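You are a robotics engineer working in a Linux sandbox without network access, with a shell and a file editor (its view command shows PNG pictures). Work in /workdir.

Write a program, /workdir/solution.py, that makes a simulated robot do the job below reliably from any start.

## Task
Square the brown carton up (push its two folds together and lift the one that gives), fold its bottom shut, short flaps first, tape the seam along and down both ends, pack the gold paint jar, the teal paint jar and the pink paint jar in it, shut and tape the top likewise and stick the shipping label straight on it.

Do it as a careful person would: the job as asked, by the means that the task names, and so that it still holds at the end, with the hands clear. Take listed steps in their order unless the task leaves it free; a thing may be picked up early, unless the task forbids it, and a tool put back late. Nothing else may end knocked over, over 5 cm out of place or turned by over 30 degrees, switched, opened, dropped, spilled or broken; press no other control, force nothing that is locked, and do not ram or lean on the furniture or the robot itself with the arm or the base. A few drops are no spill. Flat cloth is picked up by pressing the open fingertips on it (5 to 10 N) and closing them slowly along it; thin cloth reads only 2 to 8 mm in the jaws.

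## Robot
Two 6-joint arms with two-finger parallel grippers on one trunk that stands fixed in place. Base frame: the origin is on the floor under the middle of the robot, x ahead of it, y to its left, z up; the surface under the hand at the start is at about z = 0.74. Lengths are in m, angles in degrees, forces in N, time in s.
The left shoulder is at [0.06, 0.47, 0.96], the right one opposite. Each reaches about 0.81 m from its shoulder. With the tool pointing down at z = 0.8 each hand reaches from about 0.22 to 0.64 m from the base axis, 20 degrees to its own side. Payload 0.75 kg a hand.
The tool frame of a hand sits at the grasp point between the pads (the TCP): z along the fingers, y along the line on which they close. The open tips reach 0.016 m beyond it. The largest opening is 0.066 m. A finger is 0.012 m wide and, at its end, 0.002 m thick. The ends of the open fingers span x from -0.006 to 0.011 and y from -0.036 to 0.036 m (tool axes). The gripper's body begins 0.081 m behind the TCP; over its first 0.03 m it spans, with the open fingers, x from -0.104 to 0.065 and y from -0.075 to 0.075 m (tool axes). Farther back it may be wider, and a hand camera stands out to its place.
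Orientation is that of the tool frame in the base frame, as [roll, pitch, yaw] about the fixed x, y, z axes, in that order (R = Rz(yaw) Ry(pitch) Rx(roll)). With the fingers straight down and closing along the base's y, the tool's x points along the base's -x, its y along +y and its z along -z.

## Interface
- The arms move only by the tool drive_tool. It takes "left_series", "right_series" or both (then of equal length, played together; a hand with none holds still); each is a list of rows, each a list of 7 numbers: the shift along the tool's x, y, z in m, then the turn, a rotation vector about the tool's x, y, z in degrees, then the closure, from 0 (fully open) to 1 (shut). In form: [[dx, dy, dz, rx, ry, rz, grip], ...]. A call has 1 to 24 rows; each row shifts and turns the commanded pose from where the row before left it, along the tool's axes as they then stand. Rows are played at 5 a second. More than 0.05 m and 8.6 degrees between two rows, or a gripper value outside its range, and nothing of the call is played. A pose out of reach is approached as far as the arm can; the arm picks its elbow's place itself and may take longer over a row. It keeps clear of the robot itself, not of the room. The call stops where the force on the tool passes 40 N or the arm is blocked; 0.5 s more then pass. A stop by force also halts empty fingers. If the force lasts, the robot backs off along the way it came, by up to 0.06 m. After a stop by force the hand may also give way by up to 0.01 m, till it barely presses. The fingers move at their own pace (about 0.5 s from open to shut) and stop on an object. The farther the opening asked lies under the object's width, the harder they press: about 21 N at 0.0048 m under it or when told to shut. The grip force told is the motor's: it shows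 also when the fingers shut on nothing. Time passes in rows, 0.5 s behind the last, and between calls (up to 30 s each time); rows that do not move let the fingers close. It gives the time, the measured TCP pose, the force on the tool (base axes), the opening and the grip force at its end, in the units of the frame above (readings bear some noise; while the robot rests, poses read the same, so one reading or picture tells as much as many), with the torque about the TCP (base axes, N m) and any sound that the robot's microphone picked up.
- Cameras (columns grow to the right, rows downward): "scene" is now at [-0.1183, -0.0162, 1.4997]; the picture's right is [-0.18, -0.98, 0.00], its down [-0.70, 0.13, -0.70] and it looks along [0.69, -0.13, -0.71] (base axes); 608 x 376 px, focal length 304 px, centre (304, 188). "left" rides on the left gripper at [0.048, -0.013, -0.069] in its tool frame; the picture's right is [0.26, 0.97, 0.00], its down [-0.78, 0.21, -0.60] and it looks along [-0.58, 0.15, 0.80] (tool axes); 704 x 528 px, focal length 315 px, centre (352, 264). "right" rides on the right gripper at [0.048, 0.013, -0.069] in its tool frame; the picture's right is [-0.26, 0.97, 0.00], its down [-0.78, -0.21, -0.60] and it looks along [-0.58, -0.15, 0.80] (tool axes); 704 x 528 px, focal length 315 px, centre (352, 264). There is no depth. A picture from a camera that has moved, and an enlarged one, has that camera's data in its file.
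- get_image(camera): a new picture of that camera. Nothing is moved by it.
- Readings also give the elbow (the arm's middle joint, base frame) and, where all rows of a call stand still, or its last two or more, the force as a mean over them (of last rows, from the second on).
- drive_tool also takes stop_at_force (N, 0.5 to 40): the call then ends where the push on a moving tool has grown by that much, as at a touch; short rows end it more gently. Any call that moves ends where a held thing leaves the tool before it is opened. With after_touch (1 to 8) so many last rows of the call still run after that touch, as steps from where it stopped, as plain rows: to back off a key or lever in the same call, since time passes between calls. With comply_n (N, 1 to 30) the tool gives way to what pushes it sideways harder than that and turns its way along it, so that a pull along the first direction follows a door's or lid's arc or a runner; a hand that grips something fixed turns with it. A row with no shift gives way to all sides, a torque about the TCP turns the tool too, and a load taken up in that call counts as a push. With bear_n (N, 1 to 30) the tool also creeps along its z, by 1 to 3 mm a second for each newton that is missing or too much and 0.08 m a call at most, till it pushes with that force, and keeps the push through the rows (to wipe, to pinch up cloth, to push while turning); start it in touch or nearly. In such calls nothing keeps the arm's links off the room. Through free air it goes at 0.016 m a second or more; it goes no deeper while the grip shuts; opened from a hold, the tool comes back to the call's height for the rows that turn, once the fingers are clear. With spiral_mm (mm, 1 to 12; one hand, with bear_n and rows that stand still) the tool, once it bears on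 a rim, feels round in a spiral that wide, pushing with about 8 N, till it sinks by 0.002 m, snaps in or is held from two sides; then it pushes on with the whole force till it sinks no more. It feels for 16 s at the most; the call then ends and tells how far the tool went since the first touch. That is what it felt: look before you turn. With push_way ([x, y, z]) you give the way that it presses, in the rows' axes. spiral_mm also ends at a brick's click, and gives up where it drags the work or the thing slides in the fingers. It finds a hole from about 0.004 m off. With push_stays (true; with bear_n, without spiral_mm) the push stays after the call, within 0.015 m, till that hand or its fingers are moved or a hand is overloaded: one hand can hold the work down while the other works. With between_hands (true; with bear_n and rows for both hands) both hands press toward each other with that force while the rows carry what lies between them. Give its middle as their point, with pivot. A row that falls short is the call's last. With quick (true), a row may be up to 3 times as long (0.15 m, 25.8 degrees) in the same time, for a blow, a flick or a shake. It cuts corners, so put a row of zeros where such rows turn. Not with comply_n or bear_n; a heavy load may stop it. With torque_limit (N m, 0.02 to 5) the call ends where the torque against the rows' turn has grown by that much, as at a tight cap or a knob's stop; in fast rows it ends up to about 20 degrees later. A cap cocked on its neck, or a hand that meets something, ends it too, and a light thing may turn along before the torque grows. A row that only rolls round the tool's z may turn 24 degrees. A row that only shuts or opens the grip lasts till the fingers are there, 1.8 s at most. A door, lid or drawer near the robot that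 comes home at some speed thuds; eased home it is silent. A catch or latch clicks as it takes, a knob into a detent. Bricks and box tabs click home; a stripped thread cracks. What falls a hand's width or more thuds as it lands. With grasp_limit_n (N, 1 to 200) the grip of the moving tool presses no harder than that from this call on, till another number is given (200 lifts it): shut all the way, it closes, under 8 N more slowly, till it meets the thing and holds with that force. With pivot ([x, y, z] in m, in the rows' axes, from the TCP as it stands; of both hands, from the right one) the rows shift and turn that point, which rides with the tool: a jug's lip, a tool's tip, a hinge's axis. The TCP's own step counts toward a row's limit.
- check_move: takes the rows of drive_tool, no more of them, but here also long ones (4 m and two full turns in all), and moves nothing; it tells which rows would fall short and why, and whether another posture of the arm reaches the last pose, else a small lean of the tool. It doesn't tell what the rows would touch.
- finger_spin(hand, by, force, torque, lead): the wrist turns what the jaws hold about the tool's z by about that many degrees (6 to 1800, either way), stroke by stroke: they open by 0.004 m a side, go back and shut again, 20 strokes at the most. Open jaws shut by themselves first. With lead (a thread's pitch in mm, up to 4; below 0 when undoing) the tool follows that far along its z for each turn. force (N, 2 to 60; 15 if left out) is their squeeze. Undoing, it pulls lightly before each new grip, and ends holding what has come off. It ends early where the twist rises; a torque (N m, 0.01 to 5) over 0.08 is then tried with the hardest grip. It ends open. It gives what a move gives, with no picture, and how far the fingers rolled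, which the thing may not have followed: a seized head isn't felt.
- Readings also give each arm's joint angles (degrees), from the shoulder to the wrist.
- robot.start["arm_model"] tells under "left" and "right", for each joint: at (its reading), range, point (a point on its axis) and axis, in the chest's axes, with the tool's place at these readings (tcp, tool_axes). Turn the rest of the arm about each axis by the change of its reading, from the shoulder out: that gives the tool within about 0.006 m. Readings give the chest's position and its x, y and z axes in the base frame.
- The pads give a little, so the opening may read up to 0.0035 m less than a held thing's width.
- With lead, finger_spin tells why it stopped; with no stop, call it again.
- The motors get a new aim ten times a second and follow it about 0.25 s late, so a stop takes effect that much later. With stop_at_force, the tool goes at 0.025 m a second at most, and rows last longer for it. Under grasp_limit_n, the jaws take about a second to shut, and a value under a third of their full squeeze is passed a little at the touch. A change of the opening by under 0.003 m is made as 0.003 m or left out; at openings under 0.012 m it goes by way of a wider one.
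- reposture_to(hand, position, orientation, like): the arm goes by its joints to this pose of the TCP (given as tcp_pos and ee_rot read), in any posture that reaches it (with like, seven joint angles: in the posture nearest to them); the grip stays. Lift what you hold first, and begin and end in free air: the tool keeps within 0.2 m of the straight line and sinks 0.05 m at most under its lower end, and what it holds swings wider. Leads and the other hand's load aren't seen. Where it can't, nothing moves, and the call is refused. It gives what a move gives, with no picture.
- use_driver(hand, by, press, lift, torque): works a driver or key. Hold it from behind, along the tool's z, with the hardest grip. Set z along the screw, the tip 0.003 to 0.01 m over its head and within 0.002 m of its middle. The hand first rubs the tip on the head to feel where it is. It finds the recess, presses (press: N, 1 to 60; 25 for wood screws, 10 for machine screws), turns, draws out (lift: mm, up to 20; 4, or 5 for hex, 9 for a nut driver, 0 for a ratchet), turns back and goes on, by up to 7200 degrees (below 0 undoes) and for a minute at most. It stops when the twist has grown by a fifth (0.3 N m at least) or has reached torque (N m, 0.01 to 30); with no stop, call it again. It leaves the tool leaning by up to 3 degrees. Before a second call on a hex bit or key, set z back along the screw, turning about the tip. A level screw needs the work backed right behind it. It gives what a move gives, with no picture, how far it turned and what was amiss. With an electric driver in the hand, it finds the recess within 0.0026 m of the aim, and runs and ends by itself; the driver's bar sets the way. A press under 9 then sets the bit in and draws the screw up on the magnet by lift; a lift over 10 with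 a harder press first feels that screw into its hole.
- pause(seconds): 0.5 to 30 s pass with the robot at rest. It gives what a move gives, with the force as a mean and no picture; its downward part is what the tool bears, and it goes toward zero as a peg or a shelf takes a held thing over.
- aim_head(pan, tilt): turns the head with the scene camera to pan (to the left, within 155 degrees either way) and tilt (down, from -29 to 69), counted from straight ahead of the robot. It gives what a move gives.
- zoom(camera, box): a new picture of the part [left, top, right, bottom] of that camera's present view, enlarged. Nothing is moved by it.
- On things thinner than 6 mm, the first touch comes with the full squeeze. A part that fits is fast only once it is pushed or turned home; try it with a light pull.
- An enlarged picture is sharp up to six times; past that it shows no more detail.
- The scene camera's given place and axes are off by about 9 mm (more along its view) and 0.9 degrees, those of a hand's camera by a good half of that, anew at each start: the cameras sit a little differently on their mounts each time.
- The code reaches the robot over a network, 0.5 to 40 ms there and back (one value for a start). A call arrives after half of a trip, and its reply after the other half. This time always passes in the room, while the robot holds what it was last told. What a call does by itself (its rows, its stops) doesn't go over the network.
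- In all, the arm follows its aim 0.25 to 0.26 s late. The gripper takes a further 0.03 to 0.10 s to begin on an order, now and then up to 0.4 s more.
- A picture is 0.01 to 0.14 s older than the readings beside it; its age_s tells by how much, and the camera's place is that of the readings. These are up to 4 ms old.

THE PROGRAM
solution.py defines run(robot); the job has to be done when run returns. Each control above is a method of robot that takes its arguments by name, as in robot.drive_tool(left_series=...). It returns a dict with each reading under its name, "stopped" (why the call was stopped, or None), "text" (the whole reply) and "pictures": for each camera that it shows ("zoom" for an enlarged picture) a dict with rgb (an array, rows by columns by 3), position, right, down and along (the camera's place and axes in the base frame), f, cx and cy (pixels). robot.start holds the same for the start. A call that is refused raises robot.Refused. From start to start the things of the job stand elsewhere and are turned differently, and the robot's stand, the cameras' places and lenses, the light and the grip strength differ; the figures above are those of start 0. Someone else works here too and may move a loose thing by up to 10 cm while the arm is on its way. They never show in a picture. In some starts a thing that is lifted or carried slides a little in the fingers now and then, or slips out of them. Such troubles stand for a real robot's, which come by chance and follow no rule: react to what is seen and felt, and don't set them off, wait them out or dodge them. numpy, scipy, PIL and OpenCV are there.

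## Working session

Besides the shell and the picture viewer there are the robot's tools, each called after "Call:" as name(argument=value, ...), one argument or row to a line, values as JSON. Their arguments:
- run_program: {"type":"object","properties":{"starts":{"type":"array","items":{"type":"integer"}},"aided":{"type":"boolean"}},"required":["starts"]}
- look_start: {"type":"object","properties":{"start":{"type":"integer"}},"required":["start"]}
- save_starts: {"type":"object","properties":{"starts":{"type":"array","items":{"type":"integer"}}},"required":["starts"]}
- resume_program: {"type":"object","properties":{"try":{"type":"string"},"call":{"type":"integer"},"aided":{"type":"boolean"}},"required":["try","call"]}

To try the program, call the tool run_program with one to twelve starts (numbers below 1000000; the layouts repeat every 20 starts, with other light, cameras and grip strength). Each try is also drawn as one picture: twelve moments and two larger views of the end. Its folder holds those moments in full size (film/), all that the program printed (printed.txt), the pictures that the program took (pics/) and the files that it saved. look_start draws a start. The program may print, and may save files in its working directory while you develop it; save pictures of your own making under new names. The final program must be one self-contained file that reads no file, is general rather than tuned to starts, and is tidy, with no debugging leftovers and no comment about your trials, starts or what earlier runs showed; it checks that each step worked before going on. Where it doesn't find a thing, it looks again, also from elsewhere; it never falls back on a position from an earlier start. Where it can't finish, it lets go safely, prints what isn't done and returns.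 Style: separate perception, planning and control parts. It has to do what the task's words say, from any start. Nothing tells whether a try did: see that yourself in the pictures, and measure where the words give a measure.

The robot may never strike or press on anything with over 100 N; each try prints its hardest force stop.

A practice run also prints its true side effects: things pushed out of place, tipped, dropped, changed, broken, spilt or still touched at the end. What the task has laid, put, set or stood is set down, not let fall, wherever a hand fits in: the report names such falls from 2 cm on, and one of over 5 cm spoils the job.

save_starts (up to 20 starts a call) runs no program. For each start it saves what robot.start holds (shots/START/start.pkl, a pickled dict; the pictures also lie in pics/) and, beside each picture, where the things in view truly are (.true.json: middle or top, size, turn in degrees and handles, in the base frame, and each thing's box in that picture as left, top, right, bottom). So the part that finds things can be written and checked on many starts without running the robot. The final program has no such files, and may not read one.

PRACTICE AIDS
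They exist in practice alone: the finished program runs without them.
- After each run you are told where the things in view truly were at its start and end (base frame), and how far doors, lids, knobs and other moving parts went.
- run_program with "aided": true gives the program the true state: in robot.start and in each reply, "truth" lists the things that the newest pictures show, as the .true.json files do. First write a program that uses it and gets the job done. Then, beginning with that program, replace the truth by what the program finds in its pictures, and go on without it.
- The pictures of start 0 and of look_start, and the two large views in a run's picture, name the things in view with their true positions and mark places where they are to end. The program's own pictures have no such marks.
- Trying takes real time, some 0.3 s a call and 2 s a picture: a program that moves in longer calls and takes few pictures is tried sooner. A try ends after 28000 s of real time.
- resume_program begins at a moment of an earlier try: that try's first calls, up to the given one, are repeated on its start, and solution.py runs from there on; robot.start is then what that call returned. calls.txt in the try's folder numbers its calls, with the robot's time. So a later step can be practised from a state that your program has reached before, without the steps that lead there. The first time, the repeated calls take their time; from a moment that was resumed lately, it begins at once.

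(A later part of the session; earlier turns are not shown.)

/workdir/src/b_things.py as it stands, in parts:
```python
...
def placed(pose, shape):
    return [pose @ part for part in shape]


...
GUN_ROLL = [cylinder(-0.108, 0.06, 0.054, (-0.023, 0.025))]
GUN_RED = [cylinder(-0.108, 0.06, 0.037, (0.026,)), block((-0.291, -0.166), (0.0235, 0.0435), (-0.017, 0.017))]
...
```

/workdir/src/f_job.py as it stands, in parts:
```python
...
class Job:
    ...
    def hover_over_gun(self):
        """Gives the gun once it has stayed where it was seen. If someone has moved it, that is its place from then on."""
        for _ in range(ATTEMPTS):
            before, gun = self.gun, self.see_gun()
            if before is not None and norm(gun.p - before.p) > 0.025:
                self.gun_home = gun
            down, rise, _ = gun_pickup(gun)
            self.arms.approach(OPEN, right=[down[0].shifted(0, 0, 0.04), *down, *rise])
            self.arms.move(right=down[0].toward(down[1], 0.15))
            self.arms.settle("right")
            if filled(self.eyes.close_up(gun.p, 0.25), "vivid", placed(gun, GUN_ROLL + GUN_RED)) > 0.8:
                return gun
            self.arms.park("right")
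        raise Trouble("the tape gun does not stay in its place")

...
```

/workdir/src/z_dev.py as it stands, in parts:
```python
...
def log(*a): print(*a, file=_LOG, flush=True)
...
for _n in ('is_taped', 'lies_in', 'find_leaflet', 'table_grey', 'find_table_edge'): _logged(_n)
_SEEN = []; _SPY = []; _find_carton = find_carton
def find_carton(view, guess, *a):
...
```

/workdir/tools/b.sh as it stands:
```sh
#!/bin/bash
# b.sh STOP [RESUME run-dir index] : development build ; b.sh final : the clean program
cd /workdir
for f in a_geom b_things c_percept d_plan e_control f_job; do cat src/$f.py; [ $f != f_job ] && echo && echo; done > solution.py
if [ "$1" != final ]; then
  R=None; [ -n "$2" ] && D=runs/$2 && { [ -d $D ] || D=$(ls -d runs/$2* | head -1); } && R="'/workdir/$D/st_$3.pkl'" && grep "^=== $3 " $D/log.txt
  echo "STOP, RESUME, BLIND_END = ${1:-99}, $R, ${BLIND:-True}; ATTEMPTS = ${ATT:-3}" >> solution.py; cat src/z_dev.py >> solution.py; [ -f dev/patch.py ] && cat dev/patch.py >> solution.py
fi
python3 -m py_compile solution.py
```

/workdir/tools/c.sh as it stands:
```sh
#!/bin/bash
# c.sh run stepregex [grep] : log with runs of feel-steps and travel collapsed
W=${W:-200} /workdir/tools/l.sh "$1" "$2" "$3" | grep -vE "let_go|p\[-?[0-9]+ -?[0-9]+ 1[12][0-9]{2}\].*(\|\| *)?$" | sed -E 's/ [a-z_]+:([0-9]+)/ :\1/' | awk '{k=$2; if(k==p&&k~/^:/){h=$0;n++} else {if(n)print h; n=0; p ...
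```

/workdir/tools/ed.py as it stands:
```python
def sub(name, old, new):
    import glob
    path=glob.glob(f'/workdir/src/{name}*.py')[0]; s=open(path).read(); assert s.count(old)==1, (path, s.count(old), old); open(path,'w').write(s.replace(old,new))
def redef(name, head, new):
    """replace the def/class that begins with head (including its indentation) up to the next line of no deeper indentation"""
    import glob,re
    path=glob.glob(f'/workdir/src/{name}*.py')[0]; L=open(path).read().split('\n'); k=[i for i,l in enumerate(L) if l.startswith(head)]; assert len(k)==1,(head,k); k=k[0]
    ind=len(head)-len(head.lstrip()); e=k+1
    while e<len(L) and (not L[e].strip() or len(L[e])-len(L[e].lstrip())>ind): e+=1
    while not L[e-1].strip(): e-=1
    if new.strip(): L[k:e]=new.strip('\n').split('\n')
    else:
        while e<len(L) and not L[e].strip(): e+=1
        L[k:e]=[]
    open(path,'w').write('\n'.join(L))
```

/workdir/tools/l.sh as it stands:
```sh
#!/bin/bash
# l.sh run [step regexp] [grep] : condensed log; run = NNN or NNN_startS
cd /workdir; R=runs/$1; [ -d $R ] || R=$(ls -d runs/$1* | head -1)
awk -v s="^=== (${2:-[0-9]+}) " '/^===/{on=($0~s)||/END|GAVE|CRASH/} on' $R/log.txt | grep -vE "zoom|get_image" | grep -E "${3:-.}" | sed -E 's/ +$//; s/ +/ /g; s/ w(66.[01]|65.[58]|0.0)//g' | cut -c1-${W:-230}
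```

```bash
cd /workdir && cat > /tmp/e3.py <<'EOF'
exec(open('tools/ed.py').read())
sub('f_','''placed(gun, GUN_ROLL + GUN_RED)) > 0.8:''','''placed(gun, GUN_ROLL + GUN_RED)) > 0.7:''')
sub('z_',"""_SEEN = []; _SPY = []""","""_filled = filled
def filled(view, name, shape):
    r = _filled(view, name, shape)
    if sys._getframe(1).f_code.co_name in ('hover_over_gun', 'stick_label'): log('>> filled', name, f'{r:.2f}')
    return r
_SEEN = []; _SPY = []""")
EOF
python3 /tmp/e3.py && tools/b.sh 99
```

```text
(no output)
```

Call:
run_program(
  starts=[20,21,22,23,24,25,26,27,28,29],
  aided=true,
)

```text
start 20: the program ran to its end; ended at 362 s after 199 calls; force stops 0; side effects: order carton front bottom is still touched; picture: runs/102_start20/film.png
truly, at the start (base frame, m): brown carton middle [0.302, -0.197, 0.742], turned -87.0 degrees; gold paint jar middle [0.435, 0.032, 0.772], turned -5.0 degrees; brown carton inside top [0.26, -0.199, 0.818], turned -87.0 degrees; teal paint jar middle [0.349, 0.06, 0.772], turned 4.0 degrees; pink paint jar middle [0.36, -0.034, 0.772], turned -32.0 degrees; shipping label middle [0.536, 0.032, 0.815], turned -88.0 degrees; purple t-shirt middle [0.349, 0.253, 0.761], its own corners (two of the hem, then the upper outer ends) [[0.306, 0.245, 0.745], [0.292, 0.272, 0.742], [0.335, 0.208, 0.741], [0.292, 0.327, 0.741]], the middle of its top edge [0.388, 0.242, 0.746], 27% lying open; label feeder middle [0.562, 0.033, 0.777], turned -88.0 degrees; brown carton back wall middle [0.31, -0.346, 0.751], turned to 178.0 degrees (shut 90.0, open 0.0); brown carton left wall middle [0.3, -0.162, 0.748], turned to 2.0 degrees (shut 90.0, open 0.0); brown carton front top flap middle [0.388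, -0.192, 0.742], turned to 0.0 degrees (shut 90.0, open 0.0); brown carton left top flap middle [0.382, -0.157, 0.748], turned to 0.0 degrees (shut 90.0, open 0.0); brown carton back top flap middle [0.396, -0.342, 0.751], turned to 0.0 degrees (shut 90.0, open 0.0); brown carton left bottom flap middle [0.217, -0.166, 0.748], turned to 0.0 degrees (shut 90.0, open 0.0); brown carton back bottom flap middle [0.223, -0.351, 0.751], turned to 0.0 degrees (shut 90.0, open 0.0); carton leaflet middle [0.637, -0.276, 0.873], turned -94.0 degrees
truly, at the end (base frame, m): brown carton middle [0.201, 0.574, 0.828], turned -61.0 degrees; gold paint jar middle [0.36, 0.432, 0.772], turned 39.0 degrees; brown carton inside top [0.224, 0.586, 0.912], turned -61.0 degrees; teal paint jar middle [0.46, 0.421, 0.772], turned 52.0 degrees; pink paint jar middle [0.361, 0.542, 0.772], turned 36.0 degrees; brown carton back bottom flap middle [0.269, 0.49, 0.968], turned to -1.1 degrees (shut 90.0, open 0.0); brown carton left bottom flap middle [0.158, 0.617, 0.927], turned to -0.9 degrees (shut 90.0, open 0.0); brown carton back wall middle [0.321, 0.519, 0.905], turned to 134.7 degrees (shut 90.0, open 0.0); brown carton left wall middle [0.209, 0.644, 0.868], turned to 45.3 degrees (shut 90.0, open 0.0); brown carton front bottom flap middle [0.148, 0.544, 0.89], turned to 0.2 degrees (shut 90.0, open 0.0); brown carton right bottom flap middle [0.263, 0.42, 0.924], turned to -1.3 degrees (shut 90.0, open 0.0); brown carton left top flap middle [0.259, 0.672, 0.809], turned to -0.2 degrees (shut 90.0, open 0.0); brown carton back top flap middle [0.375, 0.549, 0.844], turned to -0.9 degrees (shut 90.0, open 0.0); brown carton right wall middle [0.314, 0.448, 0.866], turned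 to 45.3 degrees (shut 90.0, open 0.0); brown carton front top flap middle [0.255, 0.603, 0.767], turned to 1.6 degrees (shut 90.0, open 0.0); brown carton right top flap middle [0.365, 0.477, 0.807], turned to 0.5 degrees (shut 90.0, open 0.0)
truly, parts that move: brown carton back wall turns from 90 (shut) to 0 (open) degrees: 178 at the start, 88.1 to 178 on the way, 134.7 at the end; brown carton left wall turns from 90 (shut) to 0 (open) degrees: 2 at the start, 2 to 91.9 on the way, 45.3 at the end; brown carton front top flap turns from 90 (shut) to 0 (open) degrees: 0 at the start, 0 to 4.8 on the way, 1.6 at the end; brown carton left top flap turns from 90 (shut) to 0 (open) degrees: 0 at the start, -0.2 to 2.2 on the way, -0.2 at the end; brown carton back top flap turns from 90 (shut) to 0 (open) degrees: 0 at the start, -0.9 to 0 on the way, -0.9 at the end; brown carton left bottom flap turns from 90 (shut) to 0 (open) degrees: 0 at the start, -12 to 0 on the way, -0.9 at the end; brown carton back bottom flap turns from 90 (shut) to 0 (open) degrees: 0 at the start, -1.8 to 6 on the way, -1.1 at the end; brown carton front bottom flap turns from 90 (shut) to 0 (open) degrees: 0 at the start, 0 to 0.2 on the way, 0.2 at the end
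Trying to stand the carton up: the carton was moved.
Trying to stand the carton up: the carton was moved.
Trying to stand the carton up: the carton does not stand.

start 21: the program ran to its end; ended at 197 s after 100 calls; force stops 0; side effects: none; picture: runs/102_start21/film.png
truly, at the start (base frame, m): brown carton middle [0.41, -0.223, 0.742], turned -99.0 degrees; gold paint jar middle [0.353, 0.092, 0.772], turned 133.0 degrees; brown carton inside top [0.369, -0.216, 0.818], turned -99.0 degrees; teal paint jar middle [0.503, 0.153, 0.772], turned 133.0 degrees; pink paint jar middle [0.468, -0.009, 0.772], turned -176.0 degrees; shipping label middle [0.622, 0.057, 0.815], turned -99.0 degrees; purple t-shirt middle [0.399, 0.303, 0.761], its own corners (two of the hem, then the upper outer ends) [[0.356, 0.295, 0.745], [0.342, 0.322, 0.742], [0.385, 0.258, 0.741], [0.342, 0.377, 0.741]], the middle of its top edge [0.438, 0.292, 0.746], 27% lying open; label feeder middle [0.647, 0.053, 0.777], turned -99.0 degrees; brown carton left bottom flap middle [0.335, -0.175, 0.748], turned to 0.0 degrees (shut 90.0, open 0.0); brown carton front bottom flap middle [0.325, -0.209, 0.742], turned to 0.0 degrees (shut 90.0, open 0.0); brown carton left wall middle [0.416, -0.189, 0.748], turned to 2.0 degrees (shut 90.0, open 0.0); folded teal t-shirt middle [0.65, 0.321, 0.77], turned -89.0 degrees; brown carton left top flap middle [0.497, -0.202, 0.748], turned to 0.0 degrees (shut 90.0, open 0.0); brown carton back bottom flap middle [0.3, -0.357, 0.751], turned to 0.0 degrees (shut 90.0, open 0.0); folded teal t-shirt middle [0.656, 0.327, 0.75], turned -91.0 degrees; brown carton front top flap middle [0.495, -0.237, 0.742], turned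 to 0.0 degrees (shut 90.0, open 0.0)
truly, at the end (base frame, m): brown carton middle [0.41, -0.223, 0.742], turned -99.0 degrees; brown carton inside top [0.369, -0.216, 0.818], turned -99.0 degrees; pink paint jar middle [0.37, 0.601, 0.772], turned -102.0 degrees; shipping label middle [0.622, 0.057, 0.815], turned -99.0 degrees
truly, parts that move: brown carton left bottom flap turns from 90 (shut) to 0 (open) degrees: 0 at the start, 0 to 0 on the way, 0 at the end; brown carton front bottom flap turns from 90 (shut) to 0 (open) degrees: 0 at the start, 0 to 0 on the way, 0 at the end; brown carton left wall turns from 90 (shut) to 0 (open) degrees: 2 at the start, 2 to 2 on the way, 2 at the end; brown carton left top flap turns from 90 (shut) to 0 (open) degrees: 0 at the start, 0 to 0 on the way, 0 at the end; brown carton back bottom flap turns from 90 (shut) to 0 (open) degrees: 0 at the start, 0 to 0 on the way, 0 at the end; brown carton front top flap turns from 90 (shut) to 0 (open) degrees: 0 at the start, 0 to 0 on the way, 0 at the end; light switch rocker turns from -7 (shut) to 7 (open) degrees: 7 at the start, 7 to 7 on the way, 7 at the end; brown carton back wall turns from 90 (shut) to 0 (open) degrees: 178 at the start, 178 to 178 on the way, 178 at the end
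Trying to open the carton: the carton was moved.
Trying to open the carton: the carton was moved.
Trying to open the carton: the carton was moved.

start 22: the program ran to its end; ended at 286 s after 172 calls; force stops 0; side effects: none; picture: runs/102_start22/film.png
truly, at the start (base frame, m): brown carton middle [0.378, -0.175, 0.742], turned -90.0 degrees; gold paint jar middle [0.423, 0.154, 0.772], turned 150.0 degrees; brown carton inside top [0.336, -0.175, 0.818], turned -90.0 degrees; teal paint jar middle [0.307, 0.054, 0.772], turned 155.0 degrees; pink paint jar middle [0.405, -0.013, 0.772], turned -124.0 degrees; shipping label middle [0.52, 0.08, 0.815], turned -90.0 degrees; brown carton left bottom flap middle [0.296, -0.14, 0.748], turned to 0.0 degrees (shut 90.0, open 0.0); brown carton left wall middle [0.378, -0.14, 0.748], turned to 2.0 degrees (shut 90.0, open 0.0); brown carton front bottom flap middle [0.292, -0.175, 0.742], turned to 0.0 degrees (shut 90.0, open 0.0); brown carton left top flap middle [0.46, -0.14, 0.748], turned to 0.0 degrees (shut 90.0, open 0.0); brown carton front top flap middle [0.464, -0.175, 0.742], turned to 0.0 degrees (shut 90.0, open 0.0); brown carton back bottom flap middle [0.292, -0.325, 0.751], turned to 0.0 degrees (shut 90.0, open 0.0); brown carton back wall middle [0.378, -0.325, 0.751], turned to 178.0 degrees (shut 90.0, open 0.0); brown carton back top flap middle [0.464, -0.325, 0.751], turned to 0.0 degrees (shut 90.0, open 0.0); purple t-shirt middle [0.349, 0.303, 0.761], its own corners (two of the hem, then the upper outer ends) [[0.306, 0.295, 0.745], [0.292, 0.322, 0.742], [0.335, 0.258, 0.741], [0.292, 0.376, 0.741]], the middle of its top edge [0.388, 0.292, 0.746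], 27% lying open; carton leaflet middle [0.647, -0.25, 0.873], turned -90.0 degrees
truly, at the end (base frame, m): brown carton middle [0.22, 0.066, 0.864], turned -69.0 degrees; gold paint jar middle [0.354, 0.501, 0.772], turned -164.0 degrees; brown carton inside top [0.292, 0.093, 0.906], turned -69.0 degrees; teal paint jar middle [0.454, 0.463, 0.772], turned -153.0 degrees; pink paint jar middle [0.355, 0.598, 0.772], turned -47.0 degrees; shipping label middle [0.52, 0.08, 0.815], turned -90.0 degrees
truly, parts that move: brown carton left bottom flap turns from 90 (shut) to 0 (open) degrees: 0 at the start, -1.8 to 0.5 on the way, -1.4 at the end; brown carton left wall turns from 90 (shut) to 0 (open) degrees: 2 at the start, 2 to 95.1 on the way, 56.8 at the end; brown carton front bottom flap turns from 90 (shut) to 0 (open) degrees: 0 at the start, 0 to 1 on the way, 1 at the end; brown carton left top flap turns from 90 (shut) to 0 (open) degrees: 0 at the start, -1.6 to 0 on the way, -1.5 at the end; brown carton front top flap turns from 90 (shut) to 0 (open) degrees: 0 at the start, -0.4 to 8.6 on the way, 0.7 at the end; brown carton back bottom flap turns from 90 (shut) to 0 (open) degrees: 0 at the start, 0 to 0 on the way, 0 at the end; brown carton back wall turns from 90 (shut) to 0 (open) degrees: 178 at the start, 84.9 to 178 on the way, 123.2 at the end; brown carton back top flap turns from 90 (shut) to 0 (open) degrees: 0 at the start, 0 to 0.1 on the way, 0 at the end
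Trying to stand the carton up: the carton does not stand.
Trying to let go: a hand could not reach its place.
Trying to let go: a hand could not reach its place.
Trying to let go: a hand could not reach its place.

start 23: the program ran to its end; ended at 741 s after 390 calls; force stops 0; side effects: none; picture: runs/102_start23/film.png
truly, at the start (base frame, m): brown carton middle [0.384, -0.034, 0.742], turned -114.0 degrees; gold paint jar middle [0.442, 0.161, 0.772], turned 173.0 degrees; brown carton inside top [0.345, -0.017, 0.818], turned -114.0 degrees; teal paint jar middle [0.394, 0.262, 0.772], turned -50.0 degrees; pink paint jar middle [0.309, 0.227, 0.772], turned 51.0 degrees; shipping label middle [0.557, 0.248, 0.815], turned -104.0 degrees; brown carton left wall middle [0.398, -0.002, 0.748], turned to 2.0 degrees (shut 90.0, open 0.0); brown carton left bottom flap middle [0.323, 0.032, 0.748], turned to 0.0 degrees (shut 90.0, open 0.0); brown carton front bottom flap middle [0.305, 0.001, 0.742], turned to 0.0 degrees (shut 90.0, open 0.0); brown carton left top flap middle [0.473, -0.035, 0.748], turned to 0.0 degrees (shut 90.0, open 0.0); brown carton front top flap middle [0.463, -0.069, 0.742], turned to 0.0 degrees (shut 90.0, open 0.0); brown carton back wall middle [0.323, -0.171, 0.751], turned to 178.0 degrees (shut 90.0, open 0.0); brown carton back bottom flap middle [0.244, -0.135, 0.751], turned to 0.0 degrees (shut 90.0, open 0.0); brown carton back top flap middle [0.402, -0.206, 0.751], turned to 0.0 degrees (shut 90.0, open 0.0); purple t-shirt middle [0.349, 0.453, 0.761], its own corners (two of the hem, then the upper outer ends) [[0.306, 0.445, 0.745], [0.292, 0.472, 0.742], [0.335, 0.408, 0.741], [0.292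, 0.526, 0.741]], the middle of its top edge [0.388, 0.442, 0.746], 27% lying open; label feeder middle [0.582, 0.242, 0.777], turned -104.0 degrees
truly, at the end (base frame, m): brown carton middle [0.311, -0.111, 0.864], turned -38.0 degrees; pink paint jar middle [0.357, 0.735, 0.772], turned 152.0 degrees
truly, parts that move: brown carton left wall turns from 90 (shut) to 0 (open) degrees: 2 at the start, 2 to 130.8 on the way, 88.7 at the end; brown carton left bottom flap turns from 90 (shut) to 0 (open) degrees: 0 at the start, -8 to 169.5 on the way, 89.9 at the end; brown carton front bottom flap turns from 90 (shut) to 0 (open) degrees: 0 at the start, 0 to 89.4 on the way, 52.7 at the end; brown carton left top flap turns from 90 (shut) to 0 (open) degrees: 0 at the start, 0 to 0 on the way, 0 at the end; brown carton front top flap turns from 90 (shut) to 0 (open) degrees: 0 at the start, -0.6 to 1.2 on the way, 1 at the end; brown carton back wall turns from 90 (shut) to 0 (open) degrees: 178 at the start, 49.2 to 178 on the way, 91.3 at the end; brown carton back bottom flap turns from 90 (shut) to 0 (open) degrees: 0 at the start, 0 to 90.4 on the way, 53.3 at the end; brown carton back top flap turns from 90 (shut) to 0 (open) degrees: 0 at the start, 0 to 1.8 on the way, 0.6 at the end
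Trying to move the pink jar aside: the jar was moved.
Trying to shut and tape the bottom: the tape did not stick to the far wall.
Trying to shut and tape the bottom: the tape did not stick to the far wall.
Trying to shut and tape the bottom: the tape did not stick to the far wall.

start 24: the program ran to its end; ended at 1368 s after 648 calls; force stops 0; side effects: none; picture: runs/102_start24/film.png
truly, at the start (base frame, m): brown carton middle [0.328, -0.14, 0.742], turned -77.0 degrees; gold paint jar middle [0.354, 0.198, 0.772], turned 76.0 degrees; brown carton inside top [0.287, -0.149, 0.818], turned -77.0 degrees; teal paint jar middle [0.25, 0.099, 0.772], turned -153.0 degrees; pink paint jar middle [0.356, 0.043, 0.772], turned -96.0 degrees; shipping label middle [0.473, 0.154, 0.815], turned -84.0 degrees; label feeder middle [0.498, 0.157, 0.777], turned -84.0 degrees; brown carton left wall middle [0.32, -0.106, 0.748], turned to 2.0 degrees (shut 90.0, open 0.0); brown carton left bottom flap middle [0.24, -0.124, 0.748], turned to 0.0 degrees (shut 90.0, open 0.0); brown carton front bottom flap middle [0.244, -0.159, 0.742], turned to 0.0 degrees (shut 90.0, open 0.0); purple t-shirt middle [0.349, 0.353, 0.761], its own corners (two of the hem, then the upper outer ends) [[0.306, 0.345, 0.745], [0.292, 0.372, 0.742], [0.335, 0.308, 0.741], [0.292, 0.427, 0.741]], the middle of its top edge [0.388, 0.342, 0.746], 27% lying open; brown carton left top flap middle [0.401, -0.088, 0.748], turned to 0.0 degrees (shut 90.0, open 0.0); brown carton front top flap middle [0.412, -0.121, 0.742], turned to 0.0 degrees (shut 90.0, open 0.0); brown carton back wall middle [0.361, -0.286, 0.751], turned to 178.0 degrees (shut 90.0, open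 0.0); brown carton back bottom flap middle [0.277, -0.305, 0.751], turned to 0.0 degrees (shut 90.0, open 0.0); brown carton back top flap middle [0.445, -0.267, 0.751], turned to 0.0 degrees (shut 90.0, open 0.0)
truly, at the end (base frame, m): brown carton middle [0.413, -0.072, 0.79], turned -39.0 degrees; gold paint jar middle [0.392, -0.092, 0.775], turned 17.0 degrees; teal paint jar middle [0.329, -0.169, 0.775], turned -70.0 degrees; pink paint jar middle [0.364, -0.135, 0.775], turned -14.0 degrees; shipping label middle [0.473, 0.154, 0.815], turned -84.0 degrees
truly, parts that move: brown carton left wall turns from 90 (shut) to 0 (open) degrees: 2 at the start, 2 to 127 on the way, 92 at the end; brown carton left bottom flap turns from 90 (shut) to 0 (open) degrees: 0 at the start, -9.2 to 172 on the way, 90.3 at the end; brown carton front bottom flap turns from 90 (shut) to 0 (open) degrees: 0 at the start, -0.4 to 90.4 on the way, 90 at the end; brown carton left top flap turns from 90 (shut) to 0 (open) degrees: 0 at the start, -7.2 to 170.7 on the way, 101.9 at the end; brown carton front top flap turns from 90 (shut) to 0 (open) degrees: 0 at the start, -0.9 to 90.6 on the way, 90.6 at the end; brown carton back wall turns from 90 (shut) to 0 (open) degrees: 178 at the start, 53 to 178 on the way, 88 at the end; brown carton back bottom flap turns from 90 (shut) to 0 (open) degrees: 0 at the start, -0.3 to 90.4 on the way, 90 at the end; brown carton back top flap turns from 90 (shut) to 0 (open) degrees: 0 at the start, 0 to 90.7 on the way, 90.4 at the end
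Trying to shut and tape the top: the tape does not run along the seam and down the wall.
Trying to shut and tape the top: the tape does not run along the seam and down the wall.
Trying to shut and tape the top: the tape does not run along the seam and down the wall.

start 25: the program ran to its end; ended at 625 s after 325 calls; force stops 0; side effects: none; picture: runs/102_start25/film.png
truly, at the start (base frame, m): brown carton middle [0.434, -0.163, 0.742], turned -94.0 degrees; gold paint jar middle [0.418, 0.122, 0.772], turned 7.0 degrees; brown carton inside top [0.392, -0.16, 0.818], turned -94.0 degrees; teal paint jar middle [0.329, 0.074, 0.772], turned -33.0 degrees; pink paint jar middle [0.45, 0.039, 0.772], turned 170.0 degrees; shipping label middle [0.618, 0.072, 0.815], turned -72.0 degrees; purple t-shirt middle [0.399, 0.303, 0.761], its own corners (two of the hem, then the upper outer ends) [[0.356, 0.295, 0.745], [0.342, 0.322, 0.742], [0.385, 0.258, 0.741], [0.342, 0.376, 0.741]], the middle of its top edge [0.438, 0.292, 0.746], 27% lying open; brown carton left bottom flap middle [0.354, -0.123, 0.748], turned to 0.0 degrees (shut 90.0, open 0.0); brown carton front bottom flap middle [0.348, -0.157, 0.742], turned to 0.0 degrees (shut 90.0, open 0.0); brown carton back bottom flap middle [0.339, -0.307, 0.751], turned to 0.0 degrees (shut 90.0, open 0.0); brown carton left wall middle [0.436, -0.128, 0.748], turned to 2.0 degrees (shut 90.0, open 0.0); brown carton back wall middle [0.425, -0.312, 0.751], turned to 178.0 degrees (shut 90.0, open 0.0); label feeder middle [0.643, 0.08, 0.777], turned -72.0 degrees; brown carton left top flap middle [0.519, -0.133, 0.748], turned to 0.0 degrees (shut 90.0, open 0.0); brown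 carton front top flap middle [0.52, -0.168, 0.742], turned to 0.0 degrees (shut 90.0, open 0.0); brown carton back top flap middle [0.511, -0.318, 0.751], turned to 0.0 degrees (shut 90.0, open 0.0)
truly, at the end (base frame, m): brown carton middle [0.358, -0.043, 0.864], turned -88.0 degrees; brown carton inside top [0.435, -0.041, 0.906], turned -88.0 degrees; pink paint jar middle [0.361, 0.576, 0.772], turned -123.0 degrees; shipping label middle [0.618, 0.072, 0.815], turned -72.0 degrees; brown carton front bottom flap middle [0.396, -0.042, 0.912], turned to 90.7 degrees (shut 90.0, open 0.0); brown carton left bottom flap middle [0.432, 0.032, 0.901], turned to 101.4 degrees (shut 90.0, open 0.0); brown carton left wall middle [0.431, 0.07, 0.864], turned to 88.9 degrees (shut 90.0, open 0.0); brown carton back bottom flap middle [0.474, -0.042, 0.912], turned to 90.8 degrees (shut 90.0, open 0.0); brown carton front top flap middle [0.357, -0.043, 0.778], turned to -1.6 degrees (shut 90.0, open 0.0); brown carton left top flap middle [0.431, 0.069, 0.782], turned to 0.9 degrees (shut 90.0, open 0.0); brown carton right bottom flap middle [0.438, -0.116, 0.9], turned to 101.8 degrees (shut 90.0, open 0.0); brown carton back wall middle [0.512, -0.04, 0.864], turned to 91.1 degrees (shut 90.0, open 0.0); brown carton right wall middle [0.439, -0.154, 0.864], turned to 88.9 degrees (shut 90.0, open 0.0); brown carton back top flap middle [0.511, -0.04, 0.778], turned to 0.9 degrees (shut 90.0, open 0.0); brown carton right top flap middle [0.439, -0.154, 0.782], turned to -0.0 degrees (shut 90.0, open 0.0); purple t-shirt middle [0.399, 0.303, 0.761], its own corners (two of the hem, then the upper outer ends) [[0.356, 0.295, 0.745], [0.342, 0.322, 0.742], [0.385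, 0.258, 0.741], [0.342, 0.376, 0.741]], the middle of its top edge [0.438, 0.292, 0.746], 27% lying open
truly, parts that move: brown carton left bottom flap turns from 90 (shut) to 0 (open) degrees: 0 at the start, -11.7 to 172 on the way, 101.4 at the end; brown carton front bottom flap turns from 90 (shut) to 0 (open) degrees: 0 at the start, 0 to 90.9 on the way, 90.7 at the end; brown carton back bottom flap turns from 90 (shut) to 0 (open) degrees: 0 at the start, 0 to 91 on the way, 90.8 at the end; brown carton left wall turns from 90 (shut) to 0 (open) degrees: 2 at the start, 2 to 131 on the way, 88.9 at the end; brown carton back wall turns from 90 (shut) to 0 (open) degrees: 178 at the start, 49 to 178 on the way, 91.1 at the end; brown carton left top flap turns from 90 (shut) to 0 (open) degrees: 0 at the start, -0.5 to 0.9 on the way, 0.9 at the end; brown carton front top flap turns from 90 (shut) to 0 (open) degrees: 0 at the start, -1.6 to 2 on the way, -1.6 at the end; brown carton back top flap turns from 90 (shut) to 0 (open) degrees: 0 at the start, -2.4 to 3.9 on the way, 0.9 at the end
Trying to stand the carton on its bottom: the carton is not in the hand.
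Trying to let go: a hand could not reach its place.
Trying to let go: a hand could not reach its place.
Trying to let go: a hand could not reach its place.

start 26: the program ran to its end; ended at 728 s after 376 calls; force stops 0; side effects: none; picture: runs/102_start26/film.png
truly, at the start (base frame, m): brown carton middle [0.368, -0.191, 0.742], turned -72.0 degrees; gold paint jar middle [0.335, -0.01, 0.772], turned -80.0 degrees; brown carton inside top [0.328, -0.204, 0.818], turned -72.0 degrees; teal paint jar middle [0.349, 0.176, 0.772], turned 82.0 degrees; pink paint jar middle [0.419, 0.08, 0.772], turned -131.0 degrees; shipping label middle [0.548, 0.093, 0.815], turned -92.0 degrees; brown carton left bottom flap middle [0.279, -0.184, 0.748], turned to 0.0 degrees (shut 90.0, open 0.0); brown carton left wall middle [0.357, -0.157, 0.748], turned to 2.0 degrees (shut 90.0, open 0.0); brown carton front bottom flap middle [0.286, -0.218, 0.742], turned to 0.0 degrees (shut 90.0, open 0.0); purple t-shirt middle [0.399, 0.303, 0.761], its own corners (two of the hem, then the upper outer ends) [[0.356, 0.295, 0.745], [0.342, 0.322, 0.742], [0.385, 0.258, 0.741], [0.342, 0.377, 0.741]], the middle of its top edge [0.438, 0.292, 0.746], 27% lying open; brown carton left top flap middle [0.435, -0.131, 0.748], turned to 0.0 degrees (shut 90.0, open 0.0); brown carton front top flap middle [0.45, -0.163, 0.742], turned to 0.0 degrees (shut 90.0, open 0.0); brown carton back wall middle [0.415, -0.333, 0.751], turned to 178.0 degrees (shut 90.0, open 0.0); brown carton back bottom flap middle [0.334, -0.36, 0.751], turned to 0.0 degrees (shut 90.0, open 0.0); label feeder middle [0.574, 0.092, 0.777], turned -92.0 degrees; brown carton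 back top flap middle [0.497, -0.306, 0.751], turned to 0.0 degrees (shut 90.0, open 0.0)
truly, at the end (base frame, m): brown carton middle [0.312, -0.134, 0.864], turned -40.0 degrees; pink paint jar middle [0.446, 0.503, 0.772], turned -81.0 degrees; shipping label middle [0.548, 0.093, 0.815], turned -92.0 degrees
truly, parts that move: brown carton left bottom flap turns from 90 (shut) to 0 (open) degrees: 0 at the start, -9.4 to 172 on the way, 89.5 at the end; brown carton left wall turns from 90 (shut) to 0 (open) degrees: 2 at the start, 2 to 124.2 on the way, 89 at the end; brown carton front bottom flap turns from 90 (shut) to 0 (open) degrees: 0 at the start, -1.4 to 90.3 on the way, 53.3 at the end; brown carton left top flap turns from 90 (shut) to 0 (open) degrees: 0 at the start, -0.3 to 0 on the way, -0.1 at the end; brown carton front top flap turns from 90 (shut) to 0 (open) degrees: 0 at the start, -0.3 to 3.4 on the way, 0.8 at the end; brown carton back wall turns from 90 (shut) to 0 (open) degrees: 178 at the start, 55.8 to 178 on the way, 91 at the end; brown carton back bottom flap turns from 90 (shut) to 0 (open) degrees: 0 at the start, 0 to 89.1 on the way, 52.5 at the end; brown carton back top flap turns from 90 (shut) to 0 (open) degrees: 0 at the start, -0.8 to 2.1 on the way, 0.6 at the end
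Trying to square the carton: the carton is not square.
Trying to shut and tape the bottom: the tape did not stick to the far wall.
Trying to shut and tape the bottom: the tape did not stick to the far wall.
Trying to shut and tape the bottom: the tape did not stick to the far wall.

start 27: the program ran to its end; ended at 1160 s after 587 calls; force stops 0; side effects: none; picture: runs/102_start27/film.png
truly, at the start (base frame, m): brown carton middle [0.383, -0.164, 0.742], turned -100.0 degrees; gold paint jar middle [0.291, 0.005, 0.772], turned 151.0 degrees; brown carton inside top [0.341, -0.157, 0.818], turned -100.0 degrees; teal paint jar middle [0.441, 0.114, 0.772], turned -15.0 degrees; pink paint jar middle [0.451, 0.014, 0.772], turned -36.0 degrees; shipping label middle [0.567, 0.008, 0.815], turned -98.0 degrees; purple t-shirt middle [0.349, 0.253, 0.761], its own corners (two of the hem, then the upper outer ends) [[0.306, 0.245, 0.745], [0.292, 0.272, 0.742], [0.335, 0.208, 0.741], [0.292, 0.327, 0.741]], the middle of its top edge [0.388, 0.242, 0.746], 27% lying open; brown carton back wall middle [0.356, -0.312, 0.751], turned to 178.0 degrees (shut 90.0, open 0.0); brown carton back bottom flap middle [0.271, -0.297, 0.751], turned to 0.0 degrees (shut 90.0, open 0.0); brown carton left wall middle [0.389, -0.13, 0.748], turned to 2.0 degrees (shut 90.0, open 0.0); brown carton left bottom flap middle [0.308, -0.115, 0.748], turned to 0.0 degrees (shut 90.0, open 0.0); brown carton front bottom flap middle [0.298, -0.149, 0.742], turned to 0.0 degrees (shut 90.0, open 0.0); brown carton back top flap middle [0.441, -0.327, 0.751], turned to 0.0 degrees (shut 90.0, open 0.0); brown carton front top flap middle [0.468, -0.18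, 0.742], turned to 0.0 degrees (shut 90.0, open 0.0); brown carton left top flap middle [0.47, -0.144, 0.748], turned to 0.0 degrees (shut 90.0, open 0.0); label feeder middle [0.593, 0.005, 0.777], turned -98.0 degrees
truly, at the end (base frame, m): brown carton middle [0.421, -0.051, 0.79], turned -28.0 degrees; gold paint jar middle [0.42, -0.079, 0.775], turned -77.0 degrees; teal paint jar middle [0.359, -0.155, 0.776], turned 16.0 degrees; pink paint jar middle [0.396, -0.123, 0.775], turned 21.0 degrees; shipping label middle [0.406, -0.066, 0.84], turned -113.0 degrees
truly, parts that move: brown carton back wall turns from 90 (shut) to 0 (open) degrees: 178 at the start, 49.4 to 178 on the way, 89.9 at the end; brown carton back bottom flap turns from 90 (shut) to 0 (open) degrees: 0 at the start, 0 to 90.3 on the way, 89.9 at the end; brown carton left wall turns from 90 (shut) to 0 (open) degrees: 2 at the start, 2 to 130.6 on the way, 90.1 at the end; brown carton left bottom flap turns from 90 (shut) to 0 (open) degrees: 0 at the start, -10.1 to 172 on the way, 89.7 at the end; brown carton front bottom flap turns from 90 (shut) to 0 (open) degrees: 0 at the start, 0 to 90.2 on the way, 89.9 at the end; brown carton back top flap turns from 90 (shut) to 0 (open) degrees: 0 at the start, -0.8 to 90.2 on the way, 89.6 at the end; brown carton front top flap turns from 90 (shut) to 0 (open) degrees: 0 at the start, 0 to 90.4 on the way, 90.3 at the end; brown carton left top flap turns from 90 (shut) to 0 (open) degrees: 0 at the start, -8.3 to 172 on the way, 90.3 at the end
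Trying to stand the carton up: the carton is not in the hand.
Trying to stand the carton up: the carton is not in the hand.

start 28: the program ran to its end; ended at 723 s after 361 calls; force stops 0; side effects: none; picture: runs/102_start28/film.png
truly, at the start (base frame, m): brown carton middle [0.424, -0.06, 0.742], turned -99.0 degrees; gold paint jar middle [0.356, 0.224, 0.772], turned 163.0 degrees; brown carton inside top [0.383, -0.053, 0.818], turned -99.0 degrees; teal paint jar middle [0.45, 0.155, 0.772], turned -125.0 degrees; pink paint jar middle [0.459, 0.326, 0.772], turned -110.0 degrees; shipping label middle [0.59, 0.205, 0.815], turned -54.0 degrees; brown carton left bottom flap middle [0.348, -0.012, 0.748], turned to 0.0 degrees (shut 90.0, open 0.0); brown carton front bottom flap middle [0.339, -0.046, 0.742], turned to 0.0 degrees (shut 90.0, open 0.0); brown carton back bottom flap middle [0.315, -0.194, 0.751], turned to 0.0 degrees (shut 90.0, open 0.0); purple t-shirt middle [0.399, 0.453, 0.761], its own corners (two of the hem, then the upper outer ends) [[0.356, 0.445, 0.745], [0.342, 0.472, 0.742], [0.385, 0.408, 0.741], [0.342, 0.526, 0.741]], the middle of its top edge [0.438, 0.442, 0.746], 27% lying open; brown carton left wall middle [0.43, -0.025, 0.748], turned to 2.0 degrees (shut 90.0, open 0.0); brown carton back wall middle [0.4, -0.208, 0.751], turned to 178.0 degrees (shut 90.0, open 0.0); brown carton left top flap middle [0.511, -0.039, 0.748], turned to 0.0 degrees (shut 90.0, open 0.0); brown carton front top flap middle [0.509, -0.074, 0.742], turned to 0.0 degrees (shut 90.0, open 0.0); label feeder middle [0.611, 0.22, 0.777], turned -54.0 degrees; brown carton back top flap middle [0.485, -0.222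, 0.751], turned to 0.0 degrees (shut 90.0, open 0.0)
truly, at the end (base frame, m): brown carton middle [0.335, -0.154, 0.864], turned -30.0 degrees; teal paint jar middle [0.465, 0.643, 0.772], turned -63.0 degrees; pink paint jar middle [0.459, 0.326, 0.772], turned -110.0 degrees; shipping label middle [0.59, 0.205, 0.815], turned -54.0 degrees
truly, parts that move: brown carton left bottom flap turns from 90 (shut) to 0 (open) degrees: 0 at the start, -9.8 to 172 on the way, 91.9 at the end; brown carton front bottom flap turns from 90 (shut) to 0 (open) degrees: 0 at the start, -1.5 to 90.4 on the way, 53.3 at the end; brown carton back bottom flap turns from 90 (shut) to 0 (open) degrees: 0 at the start, -1.4 to 89.8 on the way, 53 at the end; brown carton left wall turns from 90 (shut) to 0 (open) degrees: 2 at the start, 2 to 126 on the way, 88.2 at the end; brown carton back wall turns from 90 (shut) to 0 (open) degrees: 178 at the start, 54 to 178 on the way, 91.8 at the end; brown carton left top flap turns from 90 (shut) to 0 (open) degrees: 0 at the start, 0 to 0 on the way, 0 at the end; brown carton front top flap turns from 90 (shut) to 0 (open) degrees: 0 at the start, -0.2 to 2.6 on the way, 1.3 at the end; brown carton back top flap turns from 90 (shut) to 0 (open) degrees: 0 at the start, -0.7 to 2.1 on the way, -0.6 at the end
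Trying to square the carton: the carton is not square.
Trying to shut and tape the bottom: the tape gun in the hand is not to be seen.
Trying to shut and tape the bottom: the tape gun in the hand is not to be seen.
Trying to shut and tape the bottom: the tape gun in the hand is not to be seen.

start 29: the program ran to its end; ended at 739 s after 361 calls; force stops 0; side effects: none; picture: runs/102_start29/film.png
truly, at the start (base frame, m): brown carton middle [0.398, -0.108, 0.742], turned -103.0 degrees; gold paint jar middle [0.366, 0.097, 0.772], turned -163.0 degrees; brown carton inside top [0.357, -0.099, 0.818], turned -103.0 degrees; teal paint jar middle [0.286, 0.204, 0.772], turned -113.0 degrees; pink paint jar middle [0.41, 0.192, 0.772], turned -81.0 degrees; shipping label middle [0.55, 0.098, 0.815], turned -63.0 degrees; brown carton left bottom flap middle [0.326, -0.056, 0.748], turned to 0.0 degrees (shut 90.0, open 0.0); brown carton left wall middle [0.406, -0.074, 0.748], turned to 2.0 degrees (shut 90.0, open 0.0); brown carton front bottom flap middle [0.314, -0.09, 0.742], turned to 0.0 degrees (shut 90.0, open 0.0); label feeder middle [0.573, 0.11, 0.777], turned -63.0 degrees; purple t-shirt middle [0.349, 0.353, 0.761], its own corners (two of the hem, then the upper outer ends) [[0.306, 0.345, 0.745], [0.292, 0.372, 0.742], [0.335, 0.308, 0.741], [0.292, 0.426, 0.741]], the middle of its top edge [0.388, 0.342, 0.746], 27% lying open; brown carton left top flap middle [0.486, -0.092, 0.748], turned to 0.0 degrees (shut 90.0, open 0.0); brown carton back bottom flap middle [0.281, -0.236, 0.751], turned to 0.0 degrees (shut 90.0, open 0.0); brown carton front top flap middle [0.482, -0.127, 0.742], turned to 0.0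 degrees (shut 90.0, open 0.0); brown carton back wall middle [0.365, -0.255, 0.751], turned to 178.0 degrees (shut 90.0, open 0.0); brown carton back top flap middle [0.45, -0.274, 0.751], turned to 0.0 degrees (shut 90.0, open 0.0)
truly, at the end (base frame, m): brown carton middle [0.261, -0.099, 0.864], turned -42.0 degrees; pink paint jar middle [0.456, 0.52, 0.772], turned -38.0 degrees; shipping label middle [0.55, 0.098, 0.815], turned -63.0 degrees
truly, parts that move: brown carton left bottom flap turns from 90 (shut) to 0 (open) degrees: 0 at the start, -9.8 to 172 on the way, 103.6 at the end; brown carton left wall turns from 90 (shut) to 0 (open) degrees: 2 at the start, 2 to 128.6 on the way, 89 at the end; brown carton front bottom flap turns from 90 (shut) to 0 (open) degrees: 0 at the start, 0 to 91 on the way, 91 at the end; brown carton left top flap turns from 90 (shut) to 0 (open) degrees: 0 at the start, 0 to 0 on the way, 0 at the end; brown carton back bottom flap turns from 90 (shut) to 0 (open) degrees: 0 at the start, -0.3 to 90.9 on the way, 90.5 at the end; brown carton front top flap turns from 90 (shut) to 0 (open) degrees: 0 at the start, -0.2 to 5.6 on the way, 0.6 at the end; brown carton back wall turns from 90 (shut) to 0 (open) degrees: 178 at the start, 51.4 to 178 on the way, 91 at the end; brown carton back top flap turns from 90 (shut) to 0 (open) degrees: 0 at the start, -4.4 to 1.3 on the way, -0.1 at the end
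Trying to stand the carton up: the carton is not in the hand.
Trying to shut and tape the bottom: the tape gun is not in the hand.
Trying to shut and tape the bottom: the tape tore off.
Trying to shut and tape the bottom: the tape tore off.
```

```bash
cd /workdir; tools/c.sh 102_start21 4 | head -20; echo ------; tools/c.sh 102_start20 "4|5" | cut -c1-190 | grep -vE " :1[45][0-9][0-9] .*xx" | tail -42
```

```text
=== 4 open the carton (after call 56, t=105.8, real 173)
>> saw carton [113 -292] h0.0 roll-90 sk88.0 fl0 ERR [-285 5 0] h9.4 sk0.0
>> plan_opening C[385 -190]h-15 0.0 strain 0.00 (2s)
>> plan_sliding {'left': (np.float64(19.5), -1), 'right': (np.float64(0.75), 1)} 0.08 strain 12.19 (1s)
#62 :1590 |l p[193 -98 916] e[-1 1 -1] F[1 -3 4] |r p[224 -501 912] e[0 0 2] F[-1 -2 4]
#63 :1590 |l p[189 -84 827] e[-2 0 2] F[1 -3 4] |r p[205 -497 843] e[10 -2 17] F[0 1 6]
#63 !! right hand out of reach, approached as far as the arm can: row 3 (row 3: the arm would meet the robot's body; short by 0.019 m and 0.0 degrees)
#64 :1590 |l p[189 -83 826] e[-2 0 1] F[0 -3 4] |r p[205 -497 843] e[10 -2 17] F[1 1 6]
#64 !! left hand out of reach, approached as far as the arm can: row 1 (row 1: the arm would meet the robot's body; short by 0.017 m and 1.0 degrees) right hand out of reach, approached as far as the 
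>> SAYS Trying to open the carton: the carton was moved.
>> saw carton [114 -306] h-0.4 roll-90 sk88.0 fl0 ERR [-284 -9 0] h9.0 sk0.0
>> plan_opening C[385 -190]h-15 0.0 strain 0.00 (2s)
>> plan_sliding {'left': (np.float64(19.79895631974332), -1), 'right': (np.float64(-0.06114042889738158), 1)} 0.077 strain 11.61 (1s)
#75 :1590 |l p[387 48 1099] e[1 1 -1] F[-10 11 -7] |r p[217 -537 1079] e[-1 -1 0] F[6 -3 4] || C[398 -297 746] hrt[-9 -90 0] sk88
#76 :1590 |l p[188 -99 827] e[-2 -1 2] F[1 -3 4] |r p[201 -512 845] e[9 -3 19] F[-1 1 7]
#76 !! right hand out of reach, approached as far as the arm can: row 13 (row 13: the arm would meet the robot's body; short by 0.021 m and 0.0 degrees)
#77 :1590 |l p[189 -98 825] e[-1 0 0] F[1 -4 4] |r p[200 -512 845] e[9 -3 19] F[0 1 6]
#77 !! left hand out of reach, approached as far as the arm can: row 1 (row 1: the arm would meet the robot's body; short by 0.01 m and 1.0 degrees) right hand out of reach, approached as far as the a
>> SAYS Trying to open the carton: the carton was moved.
>> saw carton [114 -308] h-0.8 roll-90 sk88.0 fl0 ERR [-284 -11 0] h8.7 sk0.0
------
#107 :1595 |r p[317 -412 750] e[5 0 2] F[-10 -6 24]
#108 :1598 |l p[383 4 762] e[1 -3 1] F[8 -9 -8] |r p[312 -412 755] e[0 -1 -2] F[6 -2 -9]
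#109 :1599 |l p[382 4 761] e[1 0 0] F[-3 4 0] |r p[311 -410 755] e[-1 0 -2] F[2 -1 -8]
#116 :1599 |l p[385 -8 763] e[6 3 2] F[-8 17 7] |r p[314 -399 755] e[-1 -5 -2] F[-4 -10 0] || C[348 -201 746] hrt[-11 -90 0] sk88
#117 :1649 |l p[385 -8 763] e[5 1 2] F[8 -3 6] || C[349 -201 746] hrt[-10 -90 0] sk88
#118 :1621 |r p[316 -399 756] e[1 -5 -2] F[-5 -8 5]
#119 :1621 |r p[316 -398 758] e[1 -4 -1] F[-5 -10 11]
#120 :1627 |r p[317 -397 770] e[2 -6 -3] F[3 -11 -10] || C[350 -200 752] hrt[-10 -90 0] sk83
#123 :1627 |r p[320 -390 770] e[2 -10 -3] F[-8 -21 0] || C[354 -194 752] hrt[-11 -90 0] sk84
#124 :1633 |r p[321 -378 815] e[3 -3 -2] F[-2 -7 -9] || C[354 -188 775] hrt[-11 -90 1] sk67
#125 :1660 |r p[338 -277 904] e[1 -2 1] F[-8 -5 2] || C[357 -142 818] hrt[-11 -90 0] sk12
#126 :1661 |l p[380 -8 811] e[0 3 -5] F[8 -6 -9] || C[351 -144 841] hrt[-9 -89 -12] sk-2
#127 :1662 |l p[383 -3 764] e[3 2 1] F[-6 10 3] |r p[339 -270 904] e[2 1 2] F[9 2 0] || C[356 -138 818] hrt[-10 -90 0] sk9
#128 :1662 |l p[384 -5 761] e[3 0 0] F[-8 11 4] |r p[338 -275 904] e[2 0 1] F[7 4 -2] || C[356 -141 818] hrt[-10 -90 0] sk11
#129 :1664 |r p[319 -376 872] e[1 0 -1] F[9 2 -6] || C[349 -178 799] hrt[-11 -90 0] sk43
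#130 :1665 |l p[384 16 779] e[0 0 -1] F[7 -9 -7]
>> saw carton [348 -177] h-11.6 roll-90 sk40.4 fl0 ERR [-1 1 2] h-1.0 sk-2.3
=== 5 stand the carton up (after call 136, t=229.8, real 358)
>> saw carton [348 -177] h-11.2 roll-90 sk40.4 fl0 ERR [-1 1 2] h-0.6 sk-2.3
>> plan_standing C[330 47]h28 54.375 strain 0.80 (5s)
#139 :1676 |l p[192 821 1348] e[0 -2 2] F[-3 -1 -6] w65.9
#141 :1676 |l p[228 -75 862] e[0 -1 2] F[-1 -3 3] w65.9 || C[350 -181 795] hrt[-12 -90 0] sk48
#142 :1677 |l p[244 -65 845] e[-1 0 0] F[2 -19 -2] w65.9 || C[355 -182 789] hrt[-18 -90 0] sk53
>> SAYS Trying to stand the carton up: the carton was moved.
>> saw carton [355 -181] h-18.8 roll-90 sk52.0 fl0 ERR [0 1 1] h-0.9 sk-1.6
>> plan_standing C[322 55]h30 52.5 strain 0.91 (3s)
#154 :1676 |l p[241 -73 840] e[-5 0 -1] F[0 -2 3] w65.9 || C[356 -183 785] hrt[-19 -90 0] sk57
#155 :1677 |l p[263 -64 829] e[-2 0 0] F[1 -16 -4] w65.9 || C[367 -186 779] hrt[-27 -90 0] sk62
>> SAYS Trying to stand the carton up: the carton was moved.
>> saw carton [367 -186] h-27.0 roll-90 sk61.8 fl0 ERR [0 1 0] h0.0 sk-0.0
>> plan_standing C[317 67]h35 55.427 strain 2.91 (4s)
#167 :1676 |l p[269 -72 824] e[-2 0 1] F[0 -3 4] w65.9 || C[366 -187 774] hrt[-28 -90 0] sk66
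#168 :1677 |l p[285 -66 814] e[-7 -3 1] F[-1 -10 1] w65.9 || C[366 -188 771] hrt[-28 -90 0] sk69
#169 :1678 |l p[288 -65 813] e[-3 -2 0] F[-4 -4 4] w65.9 || C[366 -187 772] hrt[-28 -90 0] sk68
#172 :1680 |l p[300 -14 910] e[1 -1 -3] F[0 -4 -6] w2.7 || C[376 -124 835] hrt[-12 -79 -1] sk22 bbf=6 lbf=-9
#173 :1683 |l p[276 174 993] e[5 3 6] F[16 -6 10] w2.7 || C[308 88 880] hrt[37 -15 2] sk32 bbf=4 ftf=4 lbf=-12
#174 :1684 |l p[276 175 992] e[6 4 7] F[15 -4 15] w2.7 || C[308 89 880] hrt[37 -15 2] sk32 bbf=4 ftf=4 lbf=-12
#175 :1684 |l p[276 174 991] e[6 4 8] F[11 -2 18] w3.0 || C[308 89 880] hrt[37 -15 2] sk32 bbf=4 ftf=5 lbf=-12
#176 :1685 |l p[274 172 1034] e[4 2 -4] F[2 -1 -7] w65.6 || C[263 107 899] hrt[-21 -26 -16] sk30 lbf=-8
>> saw carton [157 511] h35.4 roll-90 sk27.6 fl0 ERR [-104 -35 -57] h6.5 sk-17.1
>> SAYS Trying to stand the carton up: the carton does not stand.
=== GAVE UP
```

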